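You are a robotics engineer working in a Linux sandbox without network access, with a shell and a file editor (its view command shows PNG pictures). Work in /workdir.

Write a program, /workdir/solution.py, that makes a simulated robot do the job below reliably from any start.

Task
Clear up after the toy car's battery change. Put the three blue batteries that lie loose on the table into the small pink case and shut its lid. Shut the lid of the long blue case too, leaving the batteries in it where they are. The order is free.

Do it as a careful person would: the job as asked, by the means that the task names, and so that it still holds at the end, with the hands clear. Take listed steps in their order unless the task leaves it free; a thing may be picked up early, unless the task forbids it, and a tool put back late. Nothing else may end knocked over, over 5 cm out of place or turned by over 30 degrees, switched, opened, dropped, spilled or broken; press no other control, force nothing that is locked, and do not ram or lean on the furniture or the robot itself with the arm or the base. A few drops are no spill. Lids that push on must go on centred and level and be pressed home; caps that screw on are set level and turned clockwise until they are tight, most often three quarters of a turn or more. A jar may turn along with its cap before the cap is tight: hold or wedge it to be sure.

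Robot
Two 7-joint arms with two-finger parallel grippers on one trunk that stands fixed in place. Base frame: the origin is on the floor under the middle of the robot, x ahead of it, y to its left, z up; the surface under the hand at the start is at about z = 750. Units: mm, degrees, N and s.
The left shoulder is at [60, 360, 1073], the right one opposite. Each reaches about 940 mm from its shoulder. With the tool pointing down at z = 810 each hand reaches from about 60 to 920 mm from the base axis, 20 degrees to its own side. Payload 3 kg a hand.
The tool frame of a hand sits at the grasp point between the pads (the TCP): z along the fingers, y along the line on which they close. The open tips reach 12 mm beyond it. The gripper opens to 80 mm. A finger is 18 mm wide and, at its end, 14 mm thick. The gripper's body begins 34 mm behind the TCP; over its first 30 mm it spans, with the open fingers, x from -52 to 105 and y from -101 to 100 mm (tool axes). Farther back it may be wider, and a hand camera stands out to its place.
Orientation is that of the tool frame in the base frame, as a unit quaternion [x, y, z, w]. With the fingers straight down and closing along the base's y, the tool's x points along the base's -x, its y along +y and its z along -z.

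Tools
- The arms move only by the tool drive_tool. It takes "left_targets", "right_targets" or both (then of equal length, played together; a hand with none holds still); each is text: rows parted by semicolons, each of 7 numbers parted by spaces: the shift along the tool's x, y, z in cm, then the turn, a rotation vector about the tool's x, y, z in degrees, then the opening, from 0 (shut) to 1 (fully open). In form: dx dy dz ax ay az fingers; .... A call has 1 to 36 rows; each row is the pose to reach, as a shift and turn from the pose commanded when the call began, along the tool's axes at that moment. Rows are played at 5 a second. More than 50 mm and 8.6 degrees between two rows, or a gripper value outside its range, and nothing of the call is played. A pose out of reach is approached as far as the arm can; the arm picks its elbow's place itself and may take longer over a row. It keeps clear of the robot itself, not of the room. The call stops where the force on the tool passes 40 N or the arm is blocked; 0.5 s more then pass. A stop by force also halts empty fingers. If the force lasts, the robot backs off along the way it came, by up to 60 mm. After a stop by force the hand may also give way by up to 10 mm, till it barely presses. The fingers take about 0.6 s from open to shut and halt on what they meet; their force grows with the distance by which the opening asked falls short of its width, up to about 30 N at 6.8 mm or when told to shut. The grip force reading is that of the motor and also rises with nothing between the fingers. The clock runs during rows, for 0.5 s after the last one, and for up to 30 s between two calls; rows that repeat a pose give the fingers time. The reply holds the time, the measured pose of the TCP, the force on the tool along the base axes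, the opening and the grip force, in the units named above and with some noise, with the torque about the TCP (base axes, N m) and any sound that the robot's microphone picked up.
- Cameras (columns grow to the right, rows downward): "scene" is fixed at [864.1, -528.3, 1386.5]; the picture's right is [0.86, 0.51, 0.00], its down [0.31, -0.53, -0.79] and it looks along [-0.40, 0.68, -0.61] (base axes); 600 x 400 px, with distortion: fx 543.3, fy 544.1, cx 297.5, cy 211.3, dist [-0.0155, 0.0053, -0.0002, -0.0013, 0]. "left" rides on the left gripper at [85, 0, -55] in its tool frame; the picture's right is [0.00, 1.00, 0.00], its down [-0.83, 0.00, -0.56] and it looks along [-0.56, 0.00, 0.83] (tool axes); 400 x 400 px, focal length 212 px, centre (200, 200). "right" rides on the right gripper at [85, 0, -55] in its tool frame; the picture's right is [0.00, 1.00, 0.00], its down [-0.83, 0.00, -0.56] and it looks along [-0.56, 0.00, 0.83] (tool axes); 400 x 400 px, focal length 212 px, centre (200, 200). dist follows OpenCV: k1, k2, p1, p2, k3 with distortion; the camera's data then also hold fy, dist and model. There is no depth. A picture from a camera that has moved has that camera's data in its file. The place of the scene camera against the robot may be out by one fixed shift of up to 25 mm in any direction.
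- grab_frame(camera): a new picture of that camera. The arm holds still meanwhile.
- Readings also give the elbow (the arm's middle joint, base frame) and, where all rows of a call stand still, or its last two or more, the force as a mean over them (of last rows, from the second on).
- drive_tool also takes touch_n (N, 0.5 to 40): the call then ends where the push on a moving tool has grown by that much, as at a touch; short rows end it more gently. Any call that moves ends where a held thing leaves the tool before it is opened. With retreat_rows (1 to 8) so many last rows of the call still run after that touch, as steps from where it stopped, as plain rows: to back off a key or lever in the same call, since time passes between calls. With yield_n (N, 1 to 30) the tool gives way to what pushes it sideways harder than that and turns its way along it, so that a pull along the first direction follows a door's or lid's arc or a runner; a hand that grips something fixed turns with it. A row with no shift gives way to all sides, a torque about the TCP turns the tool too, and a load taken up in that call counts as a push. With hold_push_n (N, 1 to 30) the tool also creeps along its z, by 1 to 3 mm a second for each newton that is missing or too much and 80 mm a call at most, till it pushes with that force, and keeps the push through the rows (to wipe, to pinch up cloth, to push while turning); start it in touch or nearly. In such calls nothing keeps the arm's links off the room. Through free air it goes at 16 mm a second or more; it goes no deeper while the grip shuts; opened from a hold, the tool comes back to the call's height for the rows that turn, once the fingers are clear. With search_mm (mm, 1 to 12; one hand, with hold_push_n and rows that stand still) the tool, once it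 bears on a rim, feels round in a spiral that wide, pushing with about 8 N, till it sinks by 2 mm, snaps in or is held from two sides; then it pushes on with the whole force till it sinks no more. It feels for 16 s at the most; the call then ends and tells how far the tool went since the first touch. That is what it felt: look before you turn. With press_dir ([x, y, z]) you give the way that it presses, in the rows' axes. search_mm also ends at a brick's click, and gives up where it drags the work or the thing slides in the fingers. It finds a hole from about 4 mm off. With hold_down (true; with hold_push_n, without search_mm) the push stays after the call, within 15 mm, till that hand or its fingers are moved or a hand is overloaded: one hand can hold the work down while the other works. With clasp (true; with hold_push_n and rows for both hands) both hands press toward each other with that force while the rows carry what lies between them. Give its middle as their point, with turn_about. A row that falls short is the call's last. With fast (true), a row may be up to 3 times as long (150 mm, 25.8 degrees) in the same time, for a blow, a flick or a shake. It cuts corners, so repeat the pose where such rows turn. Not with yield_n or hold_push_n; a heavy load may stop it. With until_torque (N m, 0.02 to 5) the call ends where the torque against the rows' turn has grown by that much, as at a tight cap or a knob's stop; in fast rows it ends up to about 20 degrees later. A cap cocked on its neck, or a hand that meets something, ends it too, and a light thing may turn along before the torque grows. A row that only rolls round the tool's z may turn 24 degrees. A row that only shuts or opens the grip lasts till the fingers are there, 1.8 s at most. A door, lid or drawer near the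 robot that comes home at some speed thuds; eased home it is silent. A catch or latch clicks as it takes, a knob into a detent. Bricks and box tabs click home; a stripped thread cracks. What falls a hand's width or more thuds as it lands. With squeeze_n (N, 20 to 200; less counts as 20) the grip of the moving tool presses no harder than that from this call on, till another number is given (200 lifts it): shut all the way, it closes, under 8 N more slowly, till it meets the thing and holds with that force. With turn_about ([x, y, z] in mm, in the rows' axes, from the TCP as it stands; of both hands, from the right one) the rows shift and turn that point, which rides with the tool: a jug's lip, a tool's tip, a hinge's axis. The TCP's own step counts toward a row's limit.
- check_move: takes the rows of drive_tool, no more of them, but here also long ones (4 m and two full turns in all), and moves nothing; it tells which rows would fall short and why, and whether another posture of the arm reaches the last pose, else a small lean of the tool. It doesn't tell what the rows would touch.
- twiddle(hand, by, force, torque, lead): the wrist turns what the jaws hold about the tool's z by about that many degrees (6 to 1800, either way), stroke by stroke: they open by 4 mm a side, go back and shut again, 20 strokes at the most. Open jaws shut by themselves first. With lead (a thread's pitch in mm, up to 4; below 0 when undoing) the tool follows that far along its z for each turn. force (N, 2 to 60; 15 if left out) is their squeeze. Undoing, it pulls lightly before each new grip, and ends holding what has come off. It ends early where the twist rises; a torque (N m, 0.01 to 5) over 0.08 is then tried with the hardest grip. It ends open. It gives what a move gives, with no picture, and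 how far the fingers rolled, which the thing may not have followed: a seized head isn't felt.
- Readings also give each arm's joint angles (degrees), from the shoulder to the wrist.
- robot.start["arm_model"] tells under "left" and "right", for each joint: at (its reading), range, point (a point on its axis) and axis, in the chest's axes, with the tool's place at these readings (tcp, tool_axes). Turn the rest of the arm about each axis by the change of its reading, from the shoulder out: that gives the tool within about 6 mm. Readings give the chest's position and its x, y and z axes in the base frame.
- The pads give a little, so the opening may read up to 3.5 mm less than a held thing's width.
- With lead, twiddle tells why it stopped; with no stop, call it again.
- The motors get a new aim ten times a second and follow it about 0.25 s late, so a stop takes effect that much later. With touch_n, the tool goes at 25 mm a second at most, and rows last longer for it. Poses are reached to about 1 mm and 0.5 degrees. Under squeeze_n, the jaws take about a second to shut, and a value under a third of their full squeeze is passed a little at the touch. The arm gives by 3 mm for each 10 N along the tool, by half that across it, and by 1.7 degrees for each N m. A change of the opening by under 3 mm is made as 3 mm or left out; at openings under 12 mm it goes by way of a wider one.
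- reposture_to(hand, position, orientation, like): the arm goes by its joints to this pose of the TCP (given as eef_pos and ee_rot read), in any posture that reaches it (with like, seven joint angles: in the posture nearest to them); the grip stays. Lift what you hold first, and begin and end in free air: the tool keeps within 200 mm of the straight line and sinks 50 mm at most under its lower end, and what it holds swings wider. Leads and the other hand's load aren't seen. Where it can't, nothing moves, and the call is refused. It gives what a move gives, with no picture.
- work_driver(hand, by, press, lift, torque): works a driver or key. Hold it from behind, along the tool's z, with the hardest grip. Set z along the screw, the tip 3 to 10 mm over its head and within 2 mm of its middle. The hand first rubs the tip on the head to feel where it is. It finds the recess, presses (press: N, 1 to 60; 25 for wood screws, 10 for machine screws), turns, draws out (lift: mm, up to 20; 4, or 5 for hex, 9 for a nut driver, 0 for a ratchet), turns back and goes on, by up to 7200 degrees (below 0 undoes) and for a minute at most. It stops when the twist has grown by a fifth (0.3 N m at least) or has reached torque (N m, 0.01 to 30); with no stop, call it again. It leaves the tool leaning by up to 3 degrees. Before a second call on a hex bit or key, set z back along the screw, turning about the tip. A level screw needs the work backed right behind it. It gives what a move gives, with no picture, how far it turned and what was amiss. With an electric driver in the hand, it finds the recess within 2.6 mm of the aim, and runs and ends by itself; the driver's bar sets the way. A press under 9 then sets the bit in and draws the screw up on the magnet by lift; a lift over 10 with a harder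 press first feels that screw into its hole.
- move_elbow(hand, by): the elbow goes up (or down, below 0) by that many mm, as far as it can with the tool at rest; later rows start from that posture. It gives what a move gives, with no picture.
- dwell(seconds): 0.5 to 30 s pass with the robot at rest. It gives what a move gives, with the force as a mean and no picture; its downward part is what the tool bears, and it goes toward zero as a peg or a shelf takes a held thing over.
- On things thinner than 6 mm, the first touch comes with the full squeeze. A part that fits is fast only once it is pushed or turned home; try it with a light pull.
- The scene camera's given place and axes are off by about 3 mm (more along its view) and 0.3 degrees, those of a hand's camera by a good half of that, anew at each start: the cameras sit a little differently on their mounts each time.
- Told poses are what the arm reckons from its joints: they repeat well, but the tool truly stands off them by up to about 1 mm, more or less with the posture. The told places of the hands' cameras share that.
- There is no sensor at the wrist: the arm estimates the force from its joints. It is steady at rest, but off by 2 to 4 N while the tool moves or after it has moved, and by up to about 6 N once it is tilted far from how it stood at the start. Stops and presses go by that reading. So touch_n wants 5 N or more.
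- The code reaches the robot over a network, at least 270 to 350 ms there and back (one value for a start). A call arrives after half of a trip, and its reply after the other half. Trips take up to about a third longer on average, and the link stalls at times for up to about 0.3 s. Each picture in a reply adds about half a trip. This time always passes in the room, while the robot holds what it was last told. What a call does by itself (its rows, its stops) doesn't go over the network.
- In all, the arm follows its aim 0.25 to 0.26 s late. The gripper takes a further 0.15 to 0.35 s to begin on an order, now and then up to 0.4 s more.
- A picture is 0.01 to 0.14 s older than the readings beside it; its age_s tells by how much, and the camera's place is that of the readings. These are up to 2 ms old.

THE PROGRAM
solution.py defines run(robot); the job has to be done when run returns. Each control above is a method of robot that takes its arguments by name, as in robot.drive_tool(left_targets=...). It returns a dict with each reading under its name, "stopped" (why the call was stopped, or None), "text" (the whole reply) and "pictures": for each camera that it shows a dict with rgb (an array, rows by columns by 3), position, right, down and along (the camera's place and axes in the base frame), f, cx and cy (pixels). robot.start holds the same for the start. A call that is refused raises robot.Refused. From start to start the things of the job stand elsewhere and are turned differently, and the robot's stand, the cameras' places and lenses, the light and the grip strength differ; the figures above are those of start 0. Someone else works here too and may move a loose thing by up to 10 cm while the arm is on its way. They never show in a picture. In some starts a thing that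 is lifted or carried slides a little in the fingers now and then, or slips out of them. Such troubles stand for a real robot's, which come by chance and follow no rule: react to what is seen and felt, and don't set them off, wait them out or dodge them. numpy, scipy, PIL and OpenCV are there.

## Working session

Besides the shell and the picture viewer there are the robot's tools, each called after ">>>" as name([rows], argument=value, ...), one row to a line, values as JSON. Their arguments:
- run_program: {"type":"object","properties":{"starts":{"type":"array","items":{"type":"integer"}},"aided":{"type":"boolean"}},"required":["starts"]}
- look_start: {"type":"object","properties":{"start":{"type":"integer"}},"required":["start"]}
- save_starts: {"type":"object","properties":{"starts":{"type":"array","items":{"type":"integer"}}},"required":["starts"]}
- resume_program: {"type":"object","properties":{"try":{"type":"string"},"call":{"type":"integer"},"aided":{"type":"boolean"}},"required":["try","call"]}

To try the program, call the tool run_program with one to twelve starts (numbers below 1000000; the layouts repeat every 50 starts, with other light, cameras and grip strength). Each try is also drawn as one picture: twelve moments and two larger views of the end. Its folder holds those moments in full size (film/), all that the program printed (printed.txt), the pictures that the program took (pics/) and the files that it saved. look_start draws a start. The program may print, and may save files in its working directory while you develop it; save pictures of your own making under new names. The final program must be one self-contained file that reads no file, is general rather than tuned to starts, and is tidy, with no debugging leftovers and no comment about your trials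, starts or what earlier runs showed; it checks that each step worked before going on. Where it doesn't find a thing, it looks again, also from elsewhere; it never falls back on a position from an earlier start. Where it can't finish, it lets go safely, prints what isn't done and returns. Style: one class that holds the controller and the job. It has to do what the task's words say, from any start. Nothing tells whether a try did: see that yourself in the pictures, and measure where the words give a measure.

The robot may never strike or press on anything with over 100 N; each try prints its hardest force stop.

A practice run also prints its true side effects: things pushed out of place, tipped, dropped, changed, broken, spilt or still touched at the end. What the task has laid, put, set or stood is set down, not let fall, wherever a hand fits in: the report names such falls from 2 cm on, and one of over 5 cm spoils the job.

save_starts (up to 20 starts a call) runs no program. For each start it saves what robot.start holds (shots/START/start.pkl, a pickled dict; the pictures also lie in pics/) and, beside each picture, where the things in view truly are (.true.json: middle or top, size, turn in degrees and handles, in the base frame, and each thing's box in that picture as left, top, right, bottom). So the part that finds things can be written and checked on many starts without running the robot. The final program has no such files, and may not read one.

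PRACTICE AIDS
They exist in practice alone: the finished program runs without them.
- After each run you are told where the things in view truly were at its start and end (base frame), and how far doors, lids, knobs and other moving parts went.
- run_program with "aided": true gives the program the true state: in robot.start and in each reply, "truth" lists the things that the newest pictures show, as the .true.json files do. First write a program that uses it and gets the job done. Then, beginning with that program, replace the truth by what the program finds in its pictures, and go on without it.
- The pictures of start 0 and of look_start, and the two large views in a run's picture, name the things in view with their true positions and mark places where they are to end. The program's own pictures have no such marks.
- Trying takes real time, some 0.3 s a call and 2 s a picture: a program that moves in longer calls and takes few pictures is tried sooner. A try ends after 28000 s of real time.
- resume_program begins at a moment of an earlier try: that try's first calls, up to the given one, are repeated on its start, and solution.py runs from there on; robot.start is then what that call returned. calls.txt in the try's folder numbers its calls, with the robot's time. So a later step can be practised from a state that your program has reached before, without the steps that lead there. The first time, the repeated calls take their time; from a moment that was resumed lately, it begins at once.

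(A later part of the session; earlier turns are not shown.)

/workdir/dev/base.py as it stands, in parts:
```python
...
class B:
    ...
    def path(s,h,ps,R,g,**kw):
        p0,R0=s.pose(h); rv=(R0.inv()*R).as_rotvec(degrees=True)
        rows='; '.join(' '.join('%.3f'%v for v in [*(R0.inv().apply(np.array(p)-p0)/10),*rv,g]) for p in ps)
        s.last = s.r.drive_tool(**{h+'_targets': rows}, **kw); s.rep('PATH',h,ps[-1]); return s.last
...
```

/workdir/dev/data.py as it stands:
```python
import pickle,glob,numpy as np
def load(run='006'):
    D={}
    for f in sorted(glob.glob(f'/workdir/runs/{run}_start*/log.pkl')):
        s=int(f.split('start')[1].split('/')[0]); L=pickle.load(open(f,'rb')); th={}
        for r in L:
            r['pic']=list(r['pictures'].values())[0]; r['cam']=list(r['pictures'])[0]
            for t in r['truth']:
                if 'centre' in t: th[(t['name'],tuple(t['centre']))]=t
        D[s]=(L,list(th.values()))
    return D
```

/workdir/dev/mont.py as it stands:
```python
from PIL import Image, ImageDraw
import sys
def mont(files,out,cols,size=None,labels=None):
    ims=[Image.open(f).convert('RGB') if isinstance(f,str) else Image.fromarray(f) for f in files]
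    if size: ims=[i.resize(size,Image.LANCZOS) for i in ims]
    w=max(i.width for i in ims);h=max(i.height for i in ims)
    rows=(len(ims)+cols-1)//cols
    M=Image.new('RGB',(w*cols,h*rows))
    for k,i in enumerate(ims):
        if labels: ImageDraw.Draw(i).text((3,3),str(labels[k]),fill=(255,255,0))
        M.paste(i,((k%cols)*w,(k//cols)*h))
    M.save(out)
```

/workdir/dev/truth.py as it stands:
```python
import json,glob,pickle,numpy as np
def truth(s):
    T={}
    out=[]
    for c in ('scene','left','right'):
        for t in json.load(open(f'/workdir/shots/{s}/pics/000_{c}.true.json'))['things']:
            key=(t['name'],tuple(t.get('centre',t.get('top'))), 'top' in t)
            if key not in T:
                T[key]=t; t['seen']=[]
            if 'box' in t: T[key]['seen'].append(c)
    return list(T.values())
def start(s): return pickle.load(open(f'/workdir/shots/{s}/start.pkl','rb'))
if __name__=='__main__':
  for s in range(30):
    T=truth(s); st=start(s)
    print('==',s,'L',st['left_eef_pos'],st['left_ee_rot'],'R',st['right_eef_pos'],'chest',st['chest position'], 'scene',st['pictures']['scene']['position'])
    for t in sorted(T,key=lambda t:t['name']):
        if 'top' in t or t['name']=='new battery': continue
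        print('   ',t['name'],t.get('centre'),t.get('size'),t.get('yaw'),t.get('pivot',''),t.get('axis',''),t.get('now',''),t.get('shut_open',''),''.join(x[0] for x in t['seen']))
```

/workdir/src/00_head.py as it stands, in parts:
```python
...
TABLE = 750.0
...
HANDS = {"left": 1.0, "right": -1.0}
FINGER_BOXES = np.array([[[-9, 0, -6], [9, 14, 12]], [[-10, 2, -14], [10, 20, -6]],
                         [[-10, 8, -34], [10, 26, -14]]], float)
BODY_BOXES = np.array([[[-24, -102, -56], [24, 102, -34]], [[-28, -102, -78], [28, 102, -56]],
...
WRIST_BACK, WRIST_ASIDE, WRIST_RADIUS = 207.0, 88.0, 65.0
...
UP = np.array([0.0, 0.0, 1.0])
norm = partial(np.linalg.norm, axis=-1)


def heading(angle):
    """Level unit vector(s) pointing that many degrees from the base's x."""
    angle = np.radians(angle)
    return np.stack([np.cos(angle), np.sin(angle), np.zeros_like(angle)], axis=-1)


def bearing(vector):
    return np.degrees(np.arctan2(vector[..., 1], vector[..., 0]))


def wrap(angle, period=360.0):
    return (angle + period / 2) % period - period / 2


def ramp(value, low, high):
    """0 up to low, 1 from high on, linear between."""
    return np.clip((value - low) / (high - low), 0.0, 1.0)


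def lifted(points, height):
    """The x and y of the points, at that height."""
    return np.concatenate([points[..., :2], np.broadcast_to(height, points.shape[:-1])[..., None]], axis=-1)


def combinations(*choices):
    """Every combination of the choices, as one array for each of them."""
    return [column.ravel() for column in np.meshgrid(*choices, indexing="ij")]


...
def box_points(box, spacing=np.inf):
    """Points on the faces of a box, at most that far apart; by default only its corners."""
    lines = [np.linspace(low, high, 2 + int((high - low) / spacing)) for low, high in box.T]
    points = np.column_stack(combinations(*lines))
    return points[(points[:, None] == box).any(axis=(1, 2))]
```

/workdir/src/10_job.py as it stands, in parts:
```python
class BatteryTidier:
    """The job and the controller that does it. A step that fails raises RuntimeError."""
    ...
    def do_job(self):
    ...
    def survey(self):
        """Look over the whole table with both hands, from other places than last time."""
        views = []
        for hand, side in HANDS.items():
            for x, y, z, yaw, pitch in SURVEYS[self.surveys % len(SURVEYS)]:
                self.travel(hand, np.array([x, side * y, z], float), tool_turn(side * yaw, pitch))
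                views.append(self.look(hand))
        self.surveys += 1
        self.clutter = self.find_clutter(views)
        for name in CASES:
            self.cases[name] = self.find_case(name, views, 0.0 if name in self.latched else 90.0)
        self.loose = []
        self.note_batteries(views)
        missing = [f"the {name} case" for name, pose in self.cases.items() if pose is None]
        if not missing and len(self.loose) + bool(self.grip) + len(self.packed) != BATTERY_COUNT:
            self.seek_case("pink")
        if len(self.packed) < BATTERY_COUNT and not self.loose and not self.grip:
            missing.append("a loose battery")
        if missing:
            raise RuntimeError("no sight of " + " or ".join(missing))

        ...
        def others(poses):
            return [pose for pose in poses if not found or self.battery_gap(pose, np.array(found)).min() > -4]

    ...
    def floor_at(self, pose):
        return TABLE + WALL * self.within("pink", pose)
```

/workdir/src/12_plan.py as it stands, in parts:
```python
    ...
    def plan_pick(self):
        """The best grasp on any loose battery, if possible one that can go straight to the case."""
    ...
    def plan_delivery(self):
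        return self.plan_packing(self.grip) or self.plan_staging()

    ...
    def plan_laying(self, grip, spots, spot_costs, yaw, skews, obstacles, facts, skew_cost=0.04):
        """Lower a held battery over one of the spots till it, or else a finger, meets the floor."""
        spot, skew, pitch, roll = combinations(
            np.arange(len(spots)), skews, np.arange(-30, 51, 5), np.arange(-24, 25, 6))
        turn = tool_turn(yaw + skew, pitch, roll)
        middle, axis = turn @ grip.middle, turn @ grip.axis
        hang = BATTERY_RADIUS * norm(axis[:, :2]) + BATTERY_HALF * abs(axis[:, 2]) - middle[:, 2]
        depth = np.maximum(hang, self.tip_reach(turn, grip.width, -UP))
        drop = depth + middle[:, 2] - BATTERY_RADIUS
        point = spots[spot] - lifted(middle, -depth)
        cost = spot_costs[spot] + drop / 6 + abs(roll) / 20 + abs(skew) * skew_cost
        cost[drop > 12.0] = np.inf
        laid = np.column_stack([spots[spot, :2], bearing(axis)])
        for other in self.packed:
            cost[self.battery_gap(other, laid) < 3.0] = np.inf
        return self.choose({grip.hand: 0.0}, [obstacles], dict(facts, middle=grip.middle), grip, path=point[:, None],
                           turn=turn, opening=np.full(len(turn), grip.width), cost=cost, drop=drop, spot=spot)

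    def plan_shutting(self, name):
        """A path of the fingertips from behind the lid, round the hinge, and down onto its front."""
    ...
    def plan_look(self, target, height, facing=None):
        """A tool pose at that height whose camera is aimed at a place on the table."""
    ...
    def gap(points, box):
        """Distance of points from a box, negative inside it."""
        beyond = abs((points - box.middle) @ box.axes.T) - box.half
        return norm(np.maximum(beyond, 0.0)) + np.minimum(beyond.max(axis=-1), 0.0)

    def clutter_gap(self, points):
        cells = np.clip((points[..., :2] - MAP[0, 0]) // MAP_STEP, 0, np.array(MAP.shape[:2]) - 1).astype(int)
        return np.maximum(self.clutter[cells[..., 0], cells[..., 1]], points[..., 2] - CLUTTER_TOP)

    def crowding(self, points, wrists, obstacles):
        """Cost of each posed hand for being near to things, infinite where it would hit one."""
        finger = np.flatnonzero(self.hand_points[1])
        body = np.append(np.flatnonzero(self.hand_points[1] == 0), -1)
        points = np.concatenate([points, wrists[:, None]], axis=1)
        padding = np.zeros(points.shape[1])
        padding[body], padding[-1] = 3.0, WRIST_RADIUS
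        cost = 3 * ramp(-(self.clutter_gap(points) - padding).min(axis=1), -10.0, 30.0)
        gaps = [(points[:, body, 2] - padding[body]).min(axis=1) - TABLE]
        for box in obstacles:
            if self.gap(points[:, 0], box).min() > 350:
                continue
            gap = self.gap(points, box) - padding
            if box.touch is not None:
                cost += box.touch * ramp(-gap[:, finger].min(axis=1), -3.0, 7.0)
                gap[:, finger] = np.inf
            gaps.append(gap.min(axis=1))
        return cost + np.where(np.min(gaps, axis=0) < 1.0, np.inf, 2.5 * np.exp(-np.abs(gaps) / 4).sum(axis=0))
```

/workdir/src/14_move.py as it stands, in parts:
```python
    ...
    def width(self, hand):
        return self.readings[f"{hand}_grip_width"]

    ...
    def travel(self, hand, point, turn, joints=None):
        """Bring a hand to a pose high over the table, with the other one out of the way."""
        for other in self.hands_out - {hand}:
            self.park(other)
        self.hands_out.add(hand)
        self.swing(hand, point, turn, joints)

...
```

```bash
cd /workdir/src; cp 20_see.py ../dev/20_see_old.py; cat > 20_see.py <<'EOF'
    # ------------------------------------------------------------------ pictures

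    def look_at(self, target, height, facing=None):
        plan = self.plan_look(target, height, facing)
        self.travel(plan.hand, plan.hover, plan.turn, plan.joints)
        return self.look(plan.hand)

    def look(self, hand):
        """A view from a hand's camera, with the hand and what it holds blanked out."""
        view = self.make_view(hand, self.robot.grab_frame(camera=hand)["pictures"][hand])
        point, turn = self.pose(hand)
        fingers = [(box_points(box) + [0, self.width(hand) / 2, 0]) * [1, side, 1]
                   for box in FINGER_BOXES for side in (1, -1)]
        self.blank(view, [point + solid @ turn.T for solid in (*fingers, box_points(BODY_BOXES[0]))], 3)
        if self.grip and self.grip.hand == hand:
            self.track_grip(view, point, turn)
            held = self.battery_model(point + turn @ self.grip.middle, turn @ self.grip.axis)
            self.blank(view, sum(held.values(), []), 20)
        return view

    def make_view(self, hand, picture):
        """Turn a picture into maps of evidence: +1 for a thing, -1 against, 0 where hidden.

        Colours are taken as log ratios against the wood, which cancels shadows and cast.
        """
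        light = np.log(cv2.GaussianBlur(picture["rgb"].astype(np.float32), (0, 0), 0.8) + 2)
        chroma = light[..., [0, 2]] - light[..., [1]]
        sample = chroma[:len(chroma) * 3 // 5:3, ::3].reshape(-1, 2)
        usual = self.wood.setdefault(hand, np.median(sample, axis=0))
        red, blue = (sample - usual).T
        alike = (abs(red + blue / 3) < 0.04) & (abs(blue) < 0.15)
        wood = np.median(sample[alike], axis=0) if alike.mean() > 0.1 else usual
        red, blue = cv2.split(cv2.resize(chroma - wood, None, fx=FINE, fy=FINE))
        rosy, grey = red + blue / 3, blue - 2 * red
        covered = ramp(grey, 0.17, 0.33)
        teal = ramp(-rosy, 0.05, 0.13) * ramp(-red - 0.55 * blue, -0.05, 0.03) * ramp(blue, 0.08, 0.22)
        label = ramp(blue, 0.42, 0.58) * ramp(rosy, -0.14, -0.08)
        pink = ramp(rosy, 0.025, 0.065) * ramp(blue, -0.12, -0.02) * (1 - ramp(rosy, 0.22, 0.3))
        bare = 1 - covered
        table = bare * (1 - ramp(abs(rosy), 0.06, 0.1)) * ramp(blue, -0.4, -0.25)
        return SimpleNamespace(
            origin=picture["position"], f=picture["f"] * FINE,
            axes=np.array([picture["right"], picture["down"], picture["along"]]),
            centre=np.array([picture["cx"], picture["cy"]]) * FINE - 0.5,
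            maps=dict(pink=(2 * pink - 1) * bare, blue=teal - bare * (1 - teal),
                      label=label - bare - teal, white=covered - 1.5 * label - bare - teal,
                      clear=2 * np.max([table, pink * bare, teal], axis=0) - 1, seen=np.ones_like(bare)))

    def blank(self, view, solids, margin):
        window, mask = self.outline(view, solids, margin)
        hidden = cv2.dilate(mask, np.ones((2 * margin + 1,) * 2, np.uint8)) > 0
        for evidence in view.maps.values():
            evidence[window][hidden] = 0.0

    @staticmethod
    def project(view, points):
        """Pixels of base-frame points; those behind the camera land far outside."""
        local = (points - view.origin) @ view.axes.T
        return view.centre + view.f * local[..., :2] / np.maximum(local[..., 2:], 5.0)

    def sample(self, view, name, points):
        """One kind of evidence at a grid of points; 0 outside the picture."""
        return cv2.remap(view.maps[name], self.project(view, points).astype(np.float32), None, cv2.INTER_LINEAR)

    def table_map(self, views, name, height):
        """One kind of evidence on a level plane, averaged over the views; 0 where unseen."""
        points = lifted(MAP, height)
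        total, weights = 0.0, 1e-12
        for view in views:
            weight = 1 / ((points - view.origin) ** 2).sum(axis=-1)
            total += weight * self.sample(view, name, points)
            weights += weight * self.sample(view, "seen", points)
        return (total / weights).astype(np.float32)

    def outline(self, view, solids, pad=0):
        """The pixels covered by convex solids: a window of the picture and a mask in it."""
        size = np.array(view.maps["seen"].shape[::-1])
        corners = [np.clip(self.project(view, solid), -2000, 3000) for solid in solids]
        every = np.concatenate(corners)
        low = np.clip(every.min(axis=0) - pad - 1, 0, size - 1).astype(int)
        high = np.clip(every.max(axis=0) + pad + 2, low + 1, size).astype(int)
        mask = np.zeros((high - low)[::-1], np.uint8)
        for points in corners:
            cv2.fillConvexPoly(mask, cv2.convexHull(((points - low) * 16).astype(np.int32)), 1, shift=4)
        return np.s_[low[1]:high[1], low[0]:high[0]], mask

    def support(self, views, parts):
        """Evidence summed over the outlines of parts, which maps a map's name to solids."""
        total = 0.0
        for view, (name, solids) in itertools.product(views, parts.items()):
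            window, mask = self.outline(view, solids)
            total += cv2.mean(view.maps[name][window], mask)[0] * cv2.countNonZero(mask)
        return total

    def fit(self, views, model, pose, steps, rounds=150):
        """The pose near the given one whose outline has most support, and that support."""
        pose = np.array(pose, float)
        for step in steps:
            simplex = pose + np.vstack([np.zeros(len(pose)), step * np.eye(len(pose))])
            best = optimize.minimize(
                lambda p: -self.support(views, model(p)), pose, method="Nelder-Mead",
                options=dict(initial_simplex=simplex, maxfev=rounds, xatol=step / 20, fatol=np.inf))
            pose = best.x
        return pose, -best.fun

    def survey_outline(self, views, name, solids):
        """Evidence within an outline and in a band round it, for all pixels that are seen."""
        within, around = [], []
        for view in views:
            window, mask = self.outline(view, solids, pad=12)
            evidence, seen = view.maps[name][window], view.maps["seen"][window] > 0
            inner, outer = (cv2.dilate(mask, np.ones((n, n), np.uint8)) for n in (9, 25))
            within.append(evidence[seen & (mask > 0)])
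            around.append(evidence[seen & (outer > inner)])
        return np.concatenate(within), np.concatenate(around)

    def agreement(self, views, name, solids):
        """Mean evidence within an outline less what spills round it: 1 for a perfect match."""
        within, around = self.survey_outline(views, name, solids)
        if min(len(within), len(around)) < 100:
            return 0.0
        return within.mean() - 2 * np.maximum(around, 0).mean()

    # ------------------------------------------------------------------ shapes

    @staticmethod
    def case_frames(name, pose):
        """Origin and axes (as rows) of a case's base and of its lid, whose origin is the hinge."""
        back, along = heading(pose[2]), heading(pose[2] - 90)
        foot = np.array([pose[0], pose[1], TABLE])
        hinge = foot + back * CASES[name].width / 2 + UP * CASES[name].height
        cos, sin, _ = heading(np.clip(pose[3], 0.0, 95.0))
        return ((foot, np.array([along, back, UP])),
                (hinge, np.array([along, UP * sin - back * cos, UP * cos + back * sin])))

    def case_model(self, name, pose):
        """Base and lid as two convex solids with rounded corners."""
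        case = CASES[name]
        (foot, base_axes), (hinge, lid_axes) = self.case_frames(name, pose)
        round_off = heading(np.repeat([0, 90, 180, 270], 4) + np.tile([0.01, 30, 60, 89.99], 4))
        rim = np.sign(round_off) * (np.array([case.length, case.width, 0]) / 2 - CORNER) + CORNER * round_off
        face = rim - BEVEL * round_off
        base = np.vstack([face, rim + UP * BEVEL, rim + UP * case.height])
        lid = np.vstack([rim, face + UP * (LID_DEPTH - BEVEL)]) + [0, case.width / 2, 0]
        return {name: [foot + base @ base_axes, hinge + lid @ lid_axes]}

    @staticmethod
    def battery_model(middle, axis):
        """The blue and the white part of a battery as two cylinders."""
        side = np.cross(axis, UP)
        side /= norm(side)
        ring = middle + BATTERY_RADIUS * heading(np.arange(0, 360, 30))[:, :2] @ [side, np.cross(axis, side)]
        foot, seam, top = (ring + axis * at for at in (-BATTERY_HALF, WHITE_FROM, BATTERY_HALF - 1))
        return {"label": [np.vstack([foot, seam])], "white": [np.vstack([seam, top])]}

    def lying_model(self, floor, pose):
        return self.battery_model(np.array([pose[0], pose[1], floor + BATTERY_RADIUS]), heading(pose[2]))

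    @staticmethod
    def battery_gap(pose, others):
        """Free distance between a lying battery and each of some others."""
        reach, axis = BATTERY_HALF - BATTERY_RADIUS, heading(pose[2])[:2]
        stations = np.linspace(-reach, reach, 9)[:, None]
        theirs = others[:, None, :2] + stations * heading(others[:, 2])[:, None, :2] - pose[:2]
        nearest = np.clip(theirs @ axis, -reach, reach)[..., None] * axis
        return norm(theirs - nearest).min(axis=1) - 2 * BATTERY_RADIUS

    # ------------------------------------------------------------------ finding things

    def case_match(self, name, views, pose):
        return self.agreement(views, name, self.case_model(name, pose)[name])

    def fit_case(self, name, views, pose):
        """The best-fitting pose near the given one; a lid that looks upright is taken to be so."""
        pose = self.fit(views, partial(self.case_model, name), pose, (6, 2))[0]
        if pose[3] > 80:
            pose = [*self.fit(views, lambda p: self.case_model(name, [*p, 90.0]), pose[:3], (2,))[0], 90.0]
        return np.array([pose[0], pose[1], wrap(pose[2]), max(pose[3], 0.0)])

    def refit_case(self, name, views, last):
        """The pose of a case if the views show it about where it was last; else None."""
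        pose = self.fit_case(name, views, last)
        stays = norm(pose[:2] - last[:2]) < 15 and abs(wrap(pose[2] - last[2])) < 15
        return pose if stays and self.case_match(name, views, pose) > 0.5 else None

    def case_is_gone(self, name, view):
        """Whether a view that takes in the place of a case fails to show it there."""
        solids = self.case_model(name, self.cases[name])[name]
        in_view = self.sample(view, "seen", np.array(solids[:1])).mean() > 0.6
        return in_view and self.agreement([view], name, solids) < 0.2

    def find_case(self, name, views, lid, near=None):
        """The pose of a case whose lid is at about that angle, or None; with near, sought round there."""
        case = CASES[name]
        colour = np.maximum(self.table_map(views, name, TABLE + case.height / 2), 0)
        heat = ndimage.uniform_filter(colour, int(case.width / MAP_STEP))
        if near is not None:
            heat *= norm(MAP - near[:2]) < 200
        found = []
        for _ in range(3):
            if heat.max() < 0.2:
                break
            seed = MAP[np.unravel_index(heat.argmax(), heat.shape)]
            heat *= norm(MAP - seed) > case.length
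            tries = [self.fit(views, lambda p: self.case_model(name, [*p, lid]), [*seed, turn], (20,), rounds=45)
                     for turn in range(0, 360, 30)]
            found += [self.fit_case(name, views, [*pose, lid]) for pose, _ in sorted(tries, key=lambda t: -t[1])[:2]]
        found = [pose for pose in found if self.case_match(name, views, pose) > 0.45]
        return max(found, key=lambda pose: self.support(views, self.case_model(name, pose)), default=None)

    def find_batteries(self, views, near, radius):
        """Poses of the batteries outside the blue case; with near, only those within radius of it."""
        label, white = (self.table_map(views, name, TABLE + WALL / 2 + BATTERY_RADIUS) for name in ("label", "white"))
        blobs, _ = ndimage.label((label > 0.2) & ~self.within("blue", MAP))
        areas = np.bincount(blobs.ravel()) * MAP_STEP ** 2
        seeds = (blobs > 0) & ((areas > 120) & (areas < 2500))[blobs]
        if near is not None:
            seeds &= norm(MAP - near[:2]) < radius + BATTERY_HALF
        spots = MAP[ndimage.binary_dilation(seeds, iterations=2)]
        spot, turn = combinations(np.arange(len(spots)), np.arange(0.0, 360.0, 10.0))
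        along, across = heading(turn)[:, :2], heading(turn + 90)[:, :2]
        poses = np.column_stack([spots[spot] + along * (BATTERY_HALF - WHITE_FROM) / 2, turn])

        def score(evidence, stations):
            cells = [(poses[:, :2] + along * ahead + across * aside - MAP[0, 0]).T / MAP_STEP
                     for ahead, aside in itertools.product(stations, (-4.5, 0.0, 4.5))]
            return np.mean([ndimage.map_coordinates(evidence, cell, order=1) for cell in cells], axis=0)

        found = []
        blue, pale = score(label, (-21, -15, -9, -3, 3)), score(white, (14, 20))
        quality = np.where((blue > 0.25) & (pale > -0.3), 0.7 * blue + 0.3 * pale, 0.0)
        while quality.max(initial=0.0) > 0.25:
            first = poses[quality.argmax()]
            model = partial(self.lying_model, self.floor_at(first))
            pose = self.fit(views, model, first, (3, 1), rounds=80)[0]
            for taken in (first, pose):
                quality[self.battery_gap(taken, poses) < -4] = 0.0
            if self.is_battery(views, model(pose)):
                found.append(pose)
        return found

    def is_battery(self, views, parts):
        """Whether a fitted battery is wholly in view, blue enough, and lies on clear ground."""
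        solids = sum(parts.values(), [])
        whole = [view for view in views if self.sample(view, "seen", np.array(solids)).mean() > 0.9]
        if not whole:
            return False
        blue = self.survey_outline(whole, "label", parts["label"])[0].mean()
        ground = self.survey_outline(whole, "clear", solids)[1].mean()
        self.last_quality = blue, ground
        return blue > 0.3 and ground > -0.2

    def find_clutter(self, views):
        """For each cell of the map its distance from other things on the table, negative within them."""
        clear = np.array([self.sample(view, "clear", lifted(MAP, TABLE + 15)) for view in views])
        taken = (clear.min(axis=0) < -0.5) & (clear.max(axis=0) < 0.5)
        taken = ndimage.uniform_filter(taken.astype(np.float32), 25) > 0.45
        return (ndimage.distance_transform_edt(~taken) - ndimage.distance_transform_edt(taken)) * MAP_STEP

    def track_grip(self, view, point, turn):
        """Follow the held battery if it has slid along its axis."""
        grip = self.grip
        slides = np.arange(-20.0, 20.5, 1.0)
        supports = [self.support([view], {"label": self.battery_model(
            point + turn @ (grip.middle + slide * grip.axis), turn @ grip.axis)["label"]}) for slide in slides]
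        slide = slides[np.argmax(supports)]
        self.last_slide = slide
        if abs(slide) > 4.0:
            grip.middle = grip.middle + slide * grip.axis


def run(robot):
    BatteryTidier(robot).do_job()
EOF
cd ../dev; cat > build.py <<'EOF'
import sys,glob
src=''.join(open(f).read() for f in sorted(glob.glob('/workdir/src/*.py')))
if __name__=='__main__':
    if len(sys.argv)>1: src+=open('/workdir/dev/'+sys.argv[1]).read()
    open('/workdir/solution.py','w').write(src); print(len(src.splitlines()),'lines')
EOF
cat > off.py <<'EOF'
import sys,time,pickle
from build import src
exec(src)
from truth import truth,start
np.set_printoptions(precision=1,suppress=True,linewidth=200)
class Fake:
    Refused=ValueError
    def __init__(s,st): s.start=st
def tr(th):
    c=[t for t in th if t['name']=='pink case']; b=[t for t in th if t['name']=='blue case'][0]
    c=[t for t in c if 'centre' in t]
    return (np.array([*c[0]['centre'][:2],wrap(c[0]['yaw']+90),90]) if c else None),np.array([*b['centre'][:2],0,90]),np.array([[*t['centre'][:2],t['yaw']] for t in th if t['name']=='toy car battery'])
def err(p,t):
    if p is None: return None
    e=p-t; e[2]=wrap(e[2]); return e
def ypr(T):
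    y,r,p=Rotation.from_matrix(T).as_euler('ZXY',degrees=True); return np.array([y,wrap(p-180),-r]).round()
def view_of(c,r):
    class R:
        def grab_frame(s,camera): return r
    c.robot=R(); c.readings=r['state']; return c.look(r['cam'])
EOF
cat > tsee.py <<'EOF'
from off import *
from data import load
from mont import mont
D=load(); ims=[]
for s,(L,th) in D.items():
    c=BatteryTidier(Fake(start(0))); P,B,bats=tr(th)
    for r in L: r['v']=view_of(c,r)
    sv=[r['v'] for i,r in enumerate(L) if r['tag']=='survey' and not (i and (r['pic']['position']==L[i-1]['pic']['position']).all())]
    t=time.time(); p=c.cases['pink']=c.find_case('pink',sv,90); b=c.cases['blue']=c.find_case('blue',sv,90); t1=time.time()-t; t=time.time()
    q=[]; isb=c.is_battery
    def w(v,parts):
        c.last_quality=(9,9); o=isb(v,parts); m=np.vstack(parts['label']).mean(0); d=norm(bats[:,:2]-m[:2]).min()
        q.append(('T' if d<15 else 'F%s'%m[:2].round())+'%.2f/%.2f'%c.last_quality+('' if o else 'x')); return o
    c.is_battery=w
    f=c.find_batteries(sv,None,0)
    print(s,'pink',err(p,P),'blue',err(b,B),'t',round(t1,1),round(time.time()-t,1),*q)
    cl=c.find_clutter(sv); im=np.dstack([(cl<0)*255,(c.table_map(sv,'clear',765)+1)*100,(c.table_map(sv,'pink',760)>0)*255]).astype(np.uint8); ims.append(np.ascontiguousarray(im[::-1,::-1]))
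mont(ims,'m1.png',4,(400,281),list(D))
EOF
python tsee.py
```

```text
0 pink [-2.1  2.1 -0.3  0. ] blue [1.4 0.7 0.3 0. ] t 5.5 1.8 T0.71/0.98 T0.73/1.00 T0.75/1.00 F[ 684. -487.]0.45/-0.03
11 pink [-0.4 -1.1  0.3  0. ] blue [ 0.4 -0.2  0.2  0. ] t 4.2 2.6 T0.78/1.00 T0.78/1.00 T0.69/1.00 F[ 775. -536.]0.51/-0.54x F[777. 507.]0.26/-0.33x F[ 808. -540.]0.45/-0.29x F[ 994. -492.]0.08/-0.09x
16 pink [ 0.6  0.8 -0.1  0. ] blue [1.8 2.3 0.3 0. ] t 4.4 1.9 T0.78/1.00 T0.74/1.00 T0.78/1.00 F[672. 551.]0.22/-0.73x F[ 699. -483.]0.43/0.07
18 pink [0.6 1.7 1.1 0. ] blue [ 3.  -0.1  0.1  0. ] t 6.5 2.5 T0.84/1.00 T0.74/1.00 T0.78/1.00 F[ 732. -536.]0.40/-0.51x F[ 728. -531.]0.33/-0.60x F[ 760. -544.]0.30/-0.61x F[ 684. -525.]0.50/-0.44x
2 pink [-0.6 -1.9  0.6  0. ] blue [ 0.8 -0.6  0.2  0. ] t 5.2 1.2 T0.75/1.00 T0.82/1.00 T0.79/1.00
26 pink [ 0.6 -1.1 -0.2  0. ] blue [ 1.2 -0.6 -0.3  0. ] t 5.0 1.8 T0.76/1.00 T0.72/0.99 T0.72/1.00 F[ 730. -588.]0.45/0.03
3 pink [ 0.1 -0.3 -0.2  0. ] blue [ 0.7 -1.9 -0.2  0. ] t 5.0 2.5 T0.83/1.00 T0.79/1.00 T0.74/1.00 F[ 809. -543.]0.40/-0.42x F[ 773. -539.]0.44/-0.71x F[776. 505.]0.19/-0.40x F[ 809. -543.]0.40/-0.41x
5 pink [-0.4  0.6 -0.2  0. ] blue [ 0.4  0.  -0.1  0. ] t 5.8 1.4 T0.85/1.00 T0.82/1.00 T0.84/1.00
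6 pink [1.3 0.  0.7 0. ] blue [ 1.8  0.2 -0.1  0. ] t 5.7 2.3 T0.80/1.00 T0.78/1.00 T0.78/1.00 F[ 781. -487.]0.42/0.06 F[773. 554.]0.18/-0.97x F[ 813. -493.]0.13/0.18x
7 pink [ 0.8  1.5 -1.7  0. ] blue [-1.   4.3  0.1  0. ] t 5.6 2.4 T0.78/0.98 T0.69/0.96 T0.67/0.99 F[727. 502.]0.28/-0.38x F[ 729. -531.]0.42/-0.02
8 pink [ 1.6  1.4 -0.4  0. ] blue [ 0.3 -0.2  0.1  0. ] t 4.7 3.9 T0.82/0.97 T0.85/1.00 T0.67/1.00 F[ 730. -591.]0.42/0.41 F[721. 454.]0.20/-0.84x F[ 688. -528.]0.26/0.42x F[ 756. -533.]0.10/0.46x F[ 786. -536.]0.13/0.68x
9 pink [ 0.9  0.4 -0.4  0. ] blue [ 2.7 -1.3  0.   0. ] t 6.0 2.5 T0.81/0.99 T0.83/0.99 T0.75/0.95 F[ 684. -539.]0.42/-0.18 F[670. 501.]0.18/-0.81x
```

View /workdir/dev/m1.png

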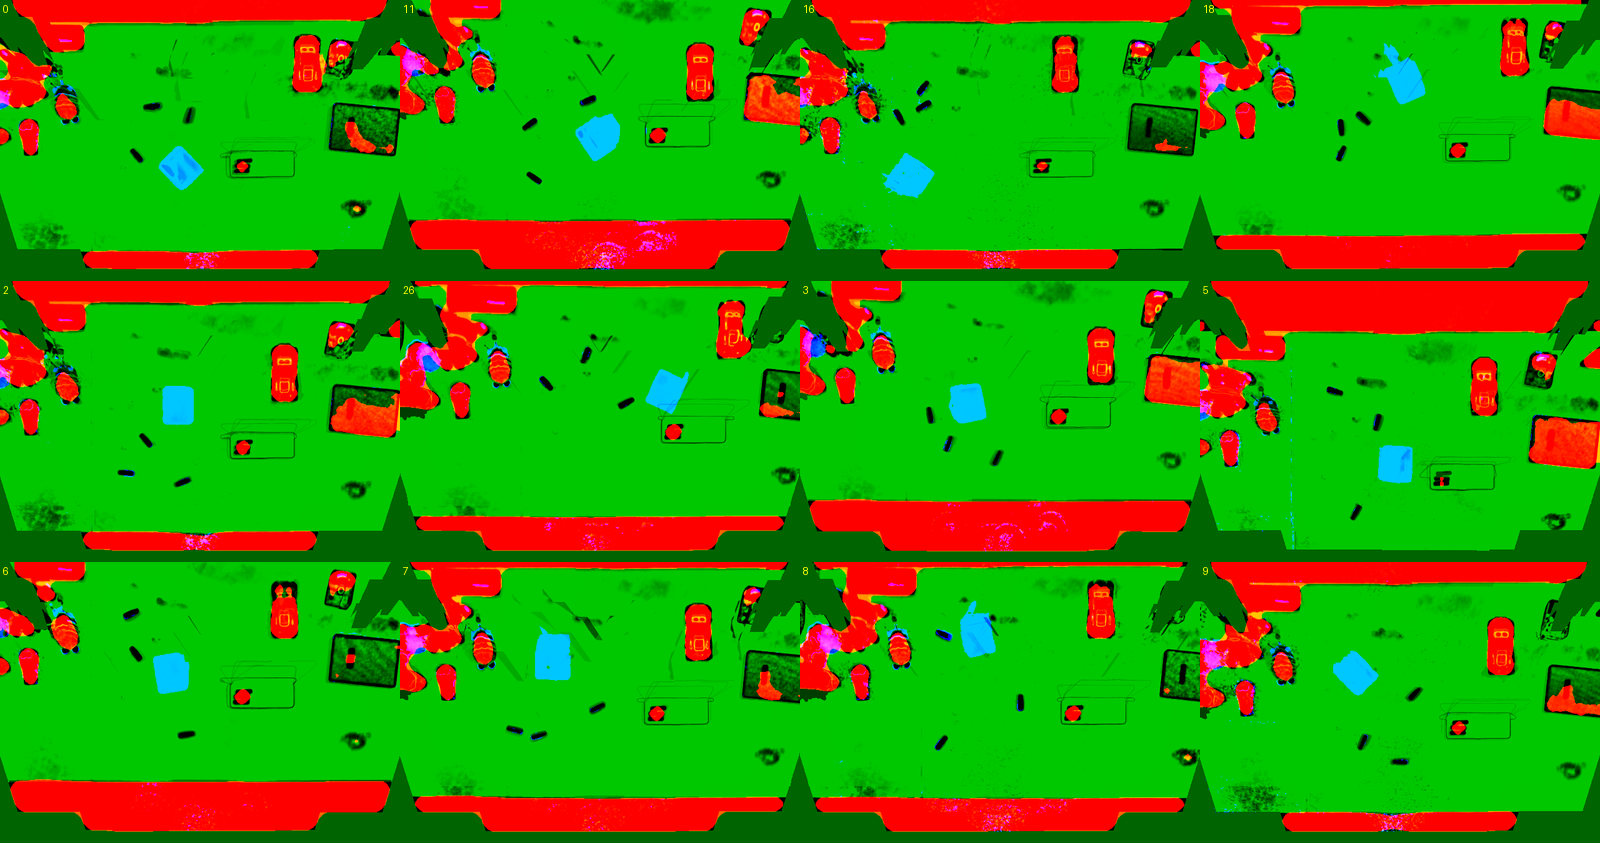

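```bash
cd /workdir/src; python - <<'EOF'
s=open('20_see.py').read()
s=s.replace("clear=2 * np.max([table, pink * bare, teal], axis=0) - 1","clear=2 * np.maximum(table, pink * bare) - 1")
s=s.replace('''        clear = np.array([self.sample(view, "clear", lifted(MAP, TABLE + 15)) for view in views])
        taken = (clear.min(axis=0) < -0.5) & (clear.max(axis=0) < 0.5)
''','''        clear, blue = (np.array([self.sample(view, name, lifted(MAP, TABLE + 15)) for view in views])
                       for name in ("clear", "blue"))
        taken = (clear.min(axis=0) < -0.5) & (np.maximum(clear, blue).max(axis=0) < 0.5)
        taken &= ~self.within("pink", MAP) & ~self.within("blue", MAP)
''')
s=s.replace('''            if self.is_battery(views, model(pose)):''','''            if self.is_battery(views, model(pose), self.within("pink", pose)):''')
s=s.replace('''    def is_battery(self, views, parts):
        """Whether a fitted battery is wholly in view, blue enough, and lies on clear ground."""''','''    def is_battery(self, views, parts, packed):
        """Whether a fitted battery is wholly in view, blue enough, and packed or on clear ground."""''')
s=s.replace("return blue > 0.3 and ground > -0.2","return blue > 0.35 and (packed or ground > 0.0)")
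open('20_see.py','w').write(s)
s=open('10_job.py').read()
s=s.replace('''        self.clutter = self.find_clutter(views)
        for name in CASES:
            self.cases[name] = self.find_case(name, views, 0.0 if name in self.latched else 90.0)
''','''        for name in CASES:
            self.cases[name] = self.find_case(name, views, 0.0 if name in self.latched else 90.0)
        self.clutter = self.find_clutter(views)
''')
open('10_job.py','w').write(s)
EOF
cd ../dev; sed -i 's/def w(v,parts):/def w(v,parts,pk):/; s/isb(v,parts)/isb(v,parts,pk)/' tsee.py; python tsee.py | grep -o 'F\[[^]]*\][^ ]*' | sort -t/ -k2 | tr '\n' ' '
cat > tplan.py <<'EOF'
from off import *
from data import load
import os
if not os.path.exists('lay.pkl'):
    D=load(); lay={}
    for s in range(30):
        P,B,b=tr(D[s][1] if s in D else truth(s))
        if P is not None: lay[s]=(P,B,b)
    pickle.dump(lay,open('lay.pkl','wb'))
lay=pickle.load(open('lay.pkl','rb'))
def sim(P,B,bats,verbose=True):
    c=BatteryTidier(Fake(start(0))); c.cases=dict(pink=P.copy(),blue=B.copy()); c.loose=list(bats); c.hands_out={'right'}
    o=[]; t=time.time(); worst=0
    def f(tag,p):
        nonlocal worst
        c.hands_out={p.hand}; worst=max(worst,p.cost); y=ypr(p.turn)
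        return '%s%s(%d,%d)%.1f'%(tag,p.hand[0],y[1],y[2],p.cost)
    try:
        o.append(f('B',c.plan_shutting('blue'))); c.cases['blue'][3]=0
        for it in range(7):
            if not c.loose: break
            p=c.plan_pick(); b=p.anchor; turn=p.turn
            o.append(f('|g' if p.width<20 else '|AX',p)+'s%d'%wrap(ypr(turn)[0]-b[2],180))
            axis = heading(b[2]) @ turn * ([0, 1, 0] if p.width > BATTERY_HALF else [1, 0, 1])
            middle = (lifted(b, 757.) - p.path[0]) @ turn * [1, 0, 1]
            c.grip=SimpleNamespace(hand=p.hand,width=p.width,middle=middle,axis=axis/norm(axis)); c.loose=[x for x in c.loose if x is not b]
            p=c.plan_delivery(); m=p.path[0]+p.turn@middle; q=np.array([m[0],m[1],bearing(p.turn@axis)])
            if p.case: c.packed.append(q); o.append(f('p',p)+'u%d d%d'%((m[:2]-P[:2])@heading(P[2]-90)[:2],p.drop))
            else: c.loose.append(q); o.append(f('STAGE',p))
            c.grip=None
        if c.loose: o.append('LOOP'); worst=99
        o.append(f('|P',c.plan_shutting('pink')))
    except RuntimeError as e: o.append('FAIL '+str(e)); worst=99
    return worst,' '.join(o)+' t%.0f'%(time.time()-t)
if __name__=='__main__':
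    for s in map(int,sys.argv[1:]) if sys.argv[1:] else lay: print(s,sim(*lay[s])[1],flush=True)
EOF
export OMP_NUM_THREADS=1 OPENBLAS_NUM_THREADS=1; python tplan.py 0 3 6 8 18 26
```

```text
F[ 688. -528.]0.26/-0.02x F[ 756. -533.]0.10/-0.24x F[777. 507.]0.26/-0.36x F[ 994. -492.]0.08/-0.37x F[727. 502.]0.28/-0.38x F[776. 505.]0.19/-0.40x F[ 684. -525.]0.50/-0.61x F[672. 551.]0.22/-0.77x F[721. 454.]0.20/-0.85x F[670. 501.]0.18/-0.86x F[773. 554.]0.18/-0.97x F[ 684. -487.]0.45/-1.00x F[ 684. -539.]0.42/-1.00x F[ 699. -483.]0.43/-1.00x F[ 728. -531.]0.33/-1.00x F[ 729. -531.]0.42/-1.00x F[ 730. -588.]0.45/-1.00x F[ 730. -591.]0.42/-1.00x F[ 732. -536.]0.40/-1.00x F[ 760. -544.]0.30/-1.00x F[ 773. -539.]0.44/-1.00x F[ 775. -536.]0.51/-1.00x F[ 781. -487.]0.42/-1.00x F[ 808. -540.]0.45/-1.00x F[ 809. -543.]0.40/-1.00x F[ 809. -543.]0.40/-1.00x F[ 813. -493.]0.13/-1.00x F[ 786. -536.]0.13/0.16x 0 Br(0,0)0.3 |gr(-10,0)0.3s0 pr(-15,-6)2.0u-25 d2 |gr(-10,0)0.9s0 pr(-15,6)2.0u24 d2 |gl(-10,0)1.2s0 pl(-15,0)2.8u0 d2 |Pl(0,0)0.3 t41
3 Br(0,0)0.3 |gr(-10,0)0.1s0 pr(-20,0)2.3u-25 d4 |gr(-10,0)0.1s0 pr(-15,12)3.2u22 d3 |AXl(-10,0)5.0s-90 STAGEl(0,0)0.1 |gr(-10,0)0.6s0 pr(-15,6)3.4u-5 d2 |Pl(0,0)0.7 t80
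6 Br(0,0)0.3 |gl(-10,0)0.5s0 pl(-15,-6)2.0u-24 d2 |gl(-10,0)0.1s0 pl(-15,6)2.0u24 d2 |gl(40,5)11.4s38 STAGEl(35,0)0.2 |gl(-10,0)0.0s0 pl(-15,0)2.6u0 d2 |Pl(-10,0)0.8 t75
8 Br(0,0)0.3 |gr(-10,0)3.0s0 STAGEr(-10,0)0.1 |gr(-10,0)3.0s0 STAGEr(-10,0)0.1 |gr(-10,0)3.0s0 STAGEr(-10,0)0.1 |gr(-10,0)3.0s0 STAGEr(-10,0)0.1 |gr(-10,0)3.0s0 STAGEr(-10,0)0.1 |gr(-10,0)3.0s0 STAGEr(-10,0)0.1 |gr(-10,0)3.0s0 STAGEr(-10,0)0.1 LOOP |Pl(30,0)3.7 t50
18 Br(0,0)0.3 |gr(-10,0)0.6s12 pr(-15,18)5.7u-19 d5 |gr(-20,0)1.3s-12 pr(-5,24)8.6u15 d5 |gl(-10,0)3.4s0 STAGEl(-10,0)0.1 |gl(-10,0)3.0s0 STAGEl(-10,0)0.1 |gl(-10,0)3.0s0 STAGEl(-10,0)0.1 |gl(-10,0)3.0s0 STAGEl(-10,0)0.1 |gl(-10,0)3.0s0 STAGEl(-10,0)0.1 LOOP |Pr(-20,0)3.6 t23
26 Br(0,0)0.9 |gr(-10,0)0.1s0 pr(-20,-12)4.9u19 d4 |gl(-10,0)3.5s0 STAGEl(-10,0)0.1 |gr(-10,0)0.5s0 pr(-15,-18)5.3u-22 d5 |gl(40,0)5.4s0 STAGEl(40,0)0.2 |gr(-10,0)0.5s0 pr(-15,-18)6.8u0 d5 |Pr(0,0)0.3 t129
```

```bash
cd /workdir/src; python - <<'EOF'
s=open('00_head.py').read()
s=s.replace('''norm = partial(np.linalg.norm, axis=-1)

''','''

def norm(vectors):
    return np.sqrt(np.einsum("...i,...i", vectors, vectors))

''')
open('00_head.py','w').write(s)
s=open('12_plan.py').read()
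a=s.index('    def crowding(')
s=s[:a]+'''    def crowding(self, points, wrists, obstacles):
        """Cost of each posed hand for being near to things, infinite where it would hit one."""
        points = np.concatenate([points, wrists[:, None]], axis=1)
        finger, padding = np.zeros(points.shape[1], bool), np.zeros(points.shape[1])
        sides = self.hand_points[1]
        finger[:len(sides)], padding[:len(sides)], padding[-1] = sides != 0, 3.0 * (sides == 0), WRIST_RADIUS
        cost = 3 * ramp(-(self.clutter_gap(points) - padding).min(axis=1), -10.0, 30.0)
        gaps = [(points[..., 2] - padding)[:, padding > 0].min(axis=1) - TABLE]
        low, high = points.min(axis=0), points.max(axis=0)
        for box in obstacles:
            near = self.gap((low + high) / 2, box) - norm(high - low) / 2 - padding < 20.0
            near &= low[:, 2] - padding < box.middle[2] + box.half @ abs(box.axes[:, 2]) + 20.0
            gap = self.gap(points[:, near], box) - padding[near]
            if box.touch is not None:
                cost += box.touch * ramp(-gap[:, finger[near]].min(axis=1, initial=np.inf), -3.0, 7.0)
                gap = gap[:, ~finger[near]]
            gaps.append(gap.min(axis=1, initial=np.inf))
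        return cost + np.where(np.min(gaps, axis=0) < 1.0, np.inf, 2.5 * np.exp(-np.abs(gaps) / 4).sum(axis=0))

'''
s=s.replace('''        beyond = abs((points - box.middle) @ box.axes.T) - box.half
        return norm(np.maximum(beyond, 0.0)) + np.minimum(beyond.max(axis=-1), 0.0)''','''        beyond = abs((points - box.middle) @ box.axes.T) - box.half
        return norm(np.maximum(beyond, 0.0)) + np.minimum(np.maximum.reduce(np.moveaxis(beyond, -1, 0).copy()), 0.0)''')
s=s.replace("drop / 6 + abs(roll) / 20","drop / 6 + abs(roll) / 12")
open('12_plan.py','w').write(s)
EOF
cd ../dev; export OMP_NUM_THREADS=1 OPENBLAS_NUM_THREADS=1; python -m cProfile -s tottime tplan.py 0 | head -22 | cut -c1-220
```

```text
0 Br(0,0)0.3 |gr(-10,0)0.3s0 pr(-15,-6)2.2u-25 d2 |gr(-10,0)0.9s0 pr(-15,6)2.2u24 d2 |gl(-10,0)1.2s0 pl(-15,0)2.8u0 d2 |Pl(0,0)0.3 t7
         1178873 function calls (1160298 primitive calls) in 7.598 seconds

   Ordered by: internal time

   ncalls  tottime  percall  cumtime  percall filename:lineno(function)
      209    1.126    0.005    1.371    0.007 <string>:588(clutter_gap)
     3746    0.964    0.000    1.555    0.000 <string>:582(gap)
      209    0.875    0.004    3.971    0.019 <string>:592(crowding)
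       20    0.547    0.027    0.552    0.028 <string>:99(tool_turn)
       17    0.418    0.025    5.876    0.346 <string>:489(choose)
     7044    0.287    0.000    0.287    0.000 {built-in method numpy._core._multiarray_umath.c_einsum}
     1098    0.281    0.000    0.425    0.000 <string>:631(forward)
    14157    0.270    0.000    0.270    0.000 {method 'reduce' of 'numpy.ufunc' objects}
      182    0.237    0.001    0.237    0.001 {method 'outer' of 'numpy.ufunc' objects}
      182    0.229    0.001    0.568    0.003 <string>:537(tool_points)
     2006    0.207    0.000    0.207    0.000 _methods.py:98(_clip)
        9    0.194    0.022    0.285    0.032 <string>:897(battery_gap)
       42    0.141    0.003    0.774    0.018 <string>:645(postures)
     7044    0.100    0.000    0.401    0.000 <string>:66(norm)
     3960    0.097    0.000    0.097    0.000 {method 'copy' of 'numpy.ndarray' objects}
     9187    0.073    0.000    0.073    0.000 {built-in method builtins.abs}
```

```bash
cd /workdir/src; python - <<'EOF'
s=open('00_head.py').read()
s=s.replace('''FINGER_BOXES = np.array([[[-9, 0, -6], [9, 14, 12]], [[-10, 2, -14], [10, 20, -6]],
                         [[-10, 8, -34], [10, 26, -14]]], float)''','''FINGER_BOXES = np.array([[[-9, 0, -8], [9, 14, 12]], [[-10, 4, -17], [10, 18, -8]],
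                         [[-10, 8, -34], [10, 25, -17]]], float)''')
open('00_head.py','w').write(s)
EOF
cd ../dev; cat > tail.py <<'EOF'


import pickle, time, traceback
np.set_printoptions(precision=1, suppress=True, linewidth=250)
def ypr(T):
    y,r,p=Rotation.from_matrix(T).as_euler('ZXY',degrees=True); return np.array([y,wrap(p-180),-r]).round()
class Spy:
    def __init__(s, robot, owner):
        s.r=robot; s.o=owner; s.Refused=robot.Refused; s.start=robot.start; s.n=0
    def __getattr__(s, name):
        def call(**kw):
            s.n+=1
            r=getattr(s.r,name)(**kw); o=s.o
            if name=='grab_frame':
                r['state']={k:v for k,v in o.readings.items() if k not in('pictures','truth')}
                r['cam']=kw['camera']; r['n']=s.n; r['grip']=pickle.loads(pickle.dumps(o.grip)); r['cases']=dict(o.cases); o.pics.append(r)
                o.truth=r.get('truth') or []
                o.say('#%d pic%d'%(s.n,len(o.pics)-1),kw['camera'])
            else:
                h=kw.get('hand') or ('left' if 'left_targets' in kw else 'right')
                ex={k:v for k,v in r.items() if not k.startswith(('left_','right_','chest','truth','pictures','text','stopped','time_s')) and 'allow a turn' not in k}
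                o.say('#%d'%s.n,name[:5],h[0],r['time_s'],r[h+'_eef_pos'],ypr(Rotation.from_quat(r[h+'_ee_rot']).as_matrix()),'F',r[h+'_force'],'w',r[h+'_grip_width'],'J',np.round(r[h+'_joint angles']).astype(int),(r['stopped'] or '')[:90],ex or '')
            return r
        return call
class Dev(BatteryTidier):
    def __init__(s, robot):
        s.f=open('log.txt','w'); s.pics=[]; s.truth=[]
        if 'arm_model' not in robot.start:
            robot.start=dict(robot.start,arm_model=ARM_MODEL)
        super().__init__(Spy(robot,s))
    def say(s,*a): print(*a,file=s.f,flush=True)
    def attempt(s,name,step):
        s.say('==',name)
        def wrapped():
            try: step()
            except Exception as e: s.say('!!',name,repr(e)); raise
        return super().attempt(name,wrapped)
    def travel(s,hand,point,turn,joints=None):
        s.say('  travel',hand,point,ypr(turn),joints); super().travel(hand,point,turn,joints)
    def close_in(s,make,sight):
        def mk():
            t=time.process_time(); p=make(); s.say('  PLAN',p.hand,p.path[0],ypr(p.turn),'cost %.1f open %.0f'%(p.cost,p.opening),'drop %.1f'%getattr(p,'drop',0),getattr(p,'case',''),'cpu %.1f'%(time.process_time()-t)); return p
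        return super().close_in(mk,sight)
    def tcase(s,name):
        t=[t for t in s.truth if t['name']==name+' case' and 'centre' in t]; l=[t for t in s.truth if t['name']==name+' case lid']
        return np.array([*t[0]['centre'][:2],wrap(t[0]['yaw']+90),l[0]['now'] if l else -1]) if t else None
    def fit_note(s,tag,name,views,p):
        s.say('   ',tag,name,p,'true',s.tcase(name),'match %.2f'%s.case_match(name,views,p) if p is not None else '')
    def refit_case(s,name,views,last):
        p=super().refit_case(name,views,last); s.fit_note('refit',name,views,p)
        if p is None: s.fit_note('  raw',name,views,s.fit_case(name,views,last))
        return p
    def find_case(s,name,views,lid,near=None):
        p=super().find_case(name,views,lid,near); s.fit_note('find',name,views,p); return p
    def is_battery(s,views,parts,packed):
        s.last_quality=(9,9); o=super().is_battery(views,parts,packed); s.q.append('%.2f/%.2f'%s.last_quality+('' if o else 'x')); return o
    def note_batteries(s,views,near=None,**k):
        s.q=[]; super().note_batteries(views,near,**k)
        s.say('    loose',*s.loose,'packed',*s.packed,*s.q,'true',*[np.array([*t['centre'],t.get('yaw',0),t.get('tilt',0)]).astype(int) for t in s.truth if t['name']=='toy car battery'])
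    def track_grip(s,view,point,turn):
        m=s.grip.middle; super().track_grip(view,point,turn)
        t=[t for t in s.truth if t['name']=='toy car battery' and norm(np.array(t['centre'])-point)<40]
        s.say('    grip',m,'slide',s.last_slide,'tilt %.0f'%np.degrees(np.arcsin((turn@s.grip.axis)[2])),*([] if not t else ['true',(t[0]['centre']-point)@turn,t[0].get('tilt')]))
def run(robot):
    d=Dev(robot)
    try: d.do_job()
    except Exception: d.say(traceback.format_exc()); print(traceback.format_exc()[-600:])
    pickle.dump(d.pics,open('pics.pkl','wb'))
EOF
python build.py tail.py
```

```text
1081 lines
```

>>> run_program(starts=[0], aided=true)

```text
start 0: the program ran to its end; ended at 306 s after 126 calls; force stops 0; side effects: none; picture: runs/007_start0/film.png
truly, at the start (base frame, mm): toy car battery middle [763.0, 151.0, 757.0], turned 96.0 degrees; pink case top [563.0, 58.0, 754.0], turned 44.0 degrees; toy car battery middle [604.0, 200.0, 757.0], turned 41.0 degrees; toy car battery middle [733.0, 32.0, 757.0], turned -16.0 degrees; pink case lid middle [528.0, 94.0, 818.0], turned to 90.0 degrees (shut 0.0, open 95.0); blue case lid middle [613.0, -200.0, 808.0], turned to 90.0 degrees (shut 0.0, open 95.0); blue case middle [570.0, -200.0, 760.0], turned -90.0 degrees; pink case middle [563.0, 58.0, 761.0], turned 44.0 degrees; new battery middle [550.0, -134.0, 761.0], turned -88.0 degrees; new battery middle [566.0, -136.0, 761.0], turned -91.0 degrees; new battery middle [583.0, -142.0, 761.0], turned 94.0 degrees; plush bee middle [767.0, 417.0, 778.0]
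truly, at the end (base frame, mm): toy car battery middle [466.0, 240.0, 757.0], turned 0.0 degrees; pink case top [565.0, 58.0, 754.0], turned 44.0 degrees; toy car battery middle [588.0, 61.0, 761.0], turned 118.0 degrees; toy car battery middle [560.0, 35.0, 761.0], turned 150.0 degrees; pink case lid middle [530.0, 94.0, 818.0], turned to 90.1 degrees (shut 0.0, open 95.0); blue case lid middle [569.0, -200.0, 775.0], turned to -0.0 degrees (shut 0.0, open 95.0)
truly, parts that move: pink case lid turns from 0 (shut) to 95 (open) degrees: 90 at the start, 90 to 90.1 on the way, 90.1 at the end; blue case lid turns from 0 (shut) to 95 (open) degrees: 90 at the start, -0 to 90 on the way, -0 at the end; reverse button slides from 0 (shut) to 2 (open) mm: -0 at the start, -0 to -0 on the way, -0 at the end; forward button slides from 0 (shut) to 2 (open) mm: -0 at the start, -0 to -0 on the way, -0 at the end; front wheel pair turns from 0 (shut) to 360 (open) degrees: -0 at the start, -0 to -0 on the way, -0 at the end; rear wheel pair turns from 0 (shut) to 360 (open) degrees: -0 at the start, -0 to -0 on the way, -0 at the end; test button slides from 0 (shut) to 3 (open) mm: -0 at the start, -0 to -0 on the way, -0 at the end; clear case lid turns from 0 (shut) to 95 (open) degrees: -0 at the start, -0 to -0 on the way, -0 at the end
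Could not put the battery down: the battery or a finger came to rest too high
Could not put the battery down: the battery or a finger came to rest too high
Could not put the battery down: the battery or a finger came to rest too high
Could not put the battery down: the battery or a finger came to rest too high
Could not put the battery down: things are not where they were last seen
Not done: the pink case is not shut; only 2 of 3 batteries are in the pink case
```

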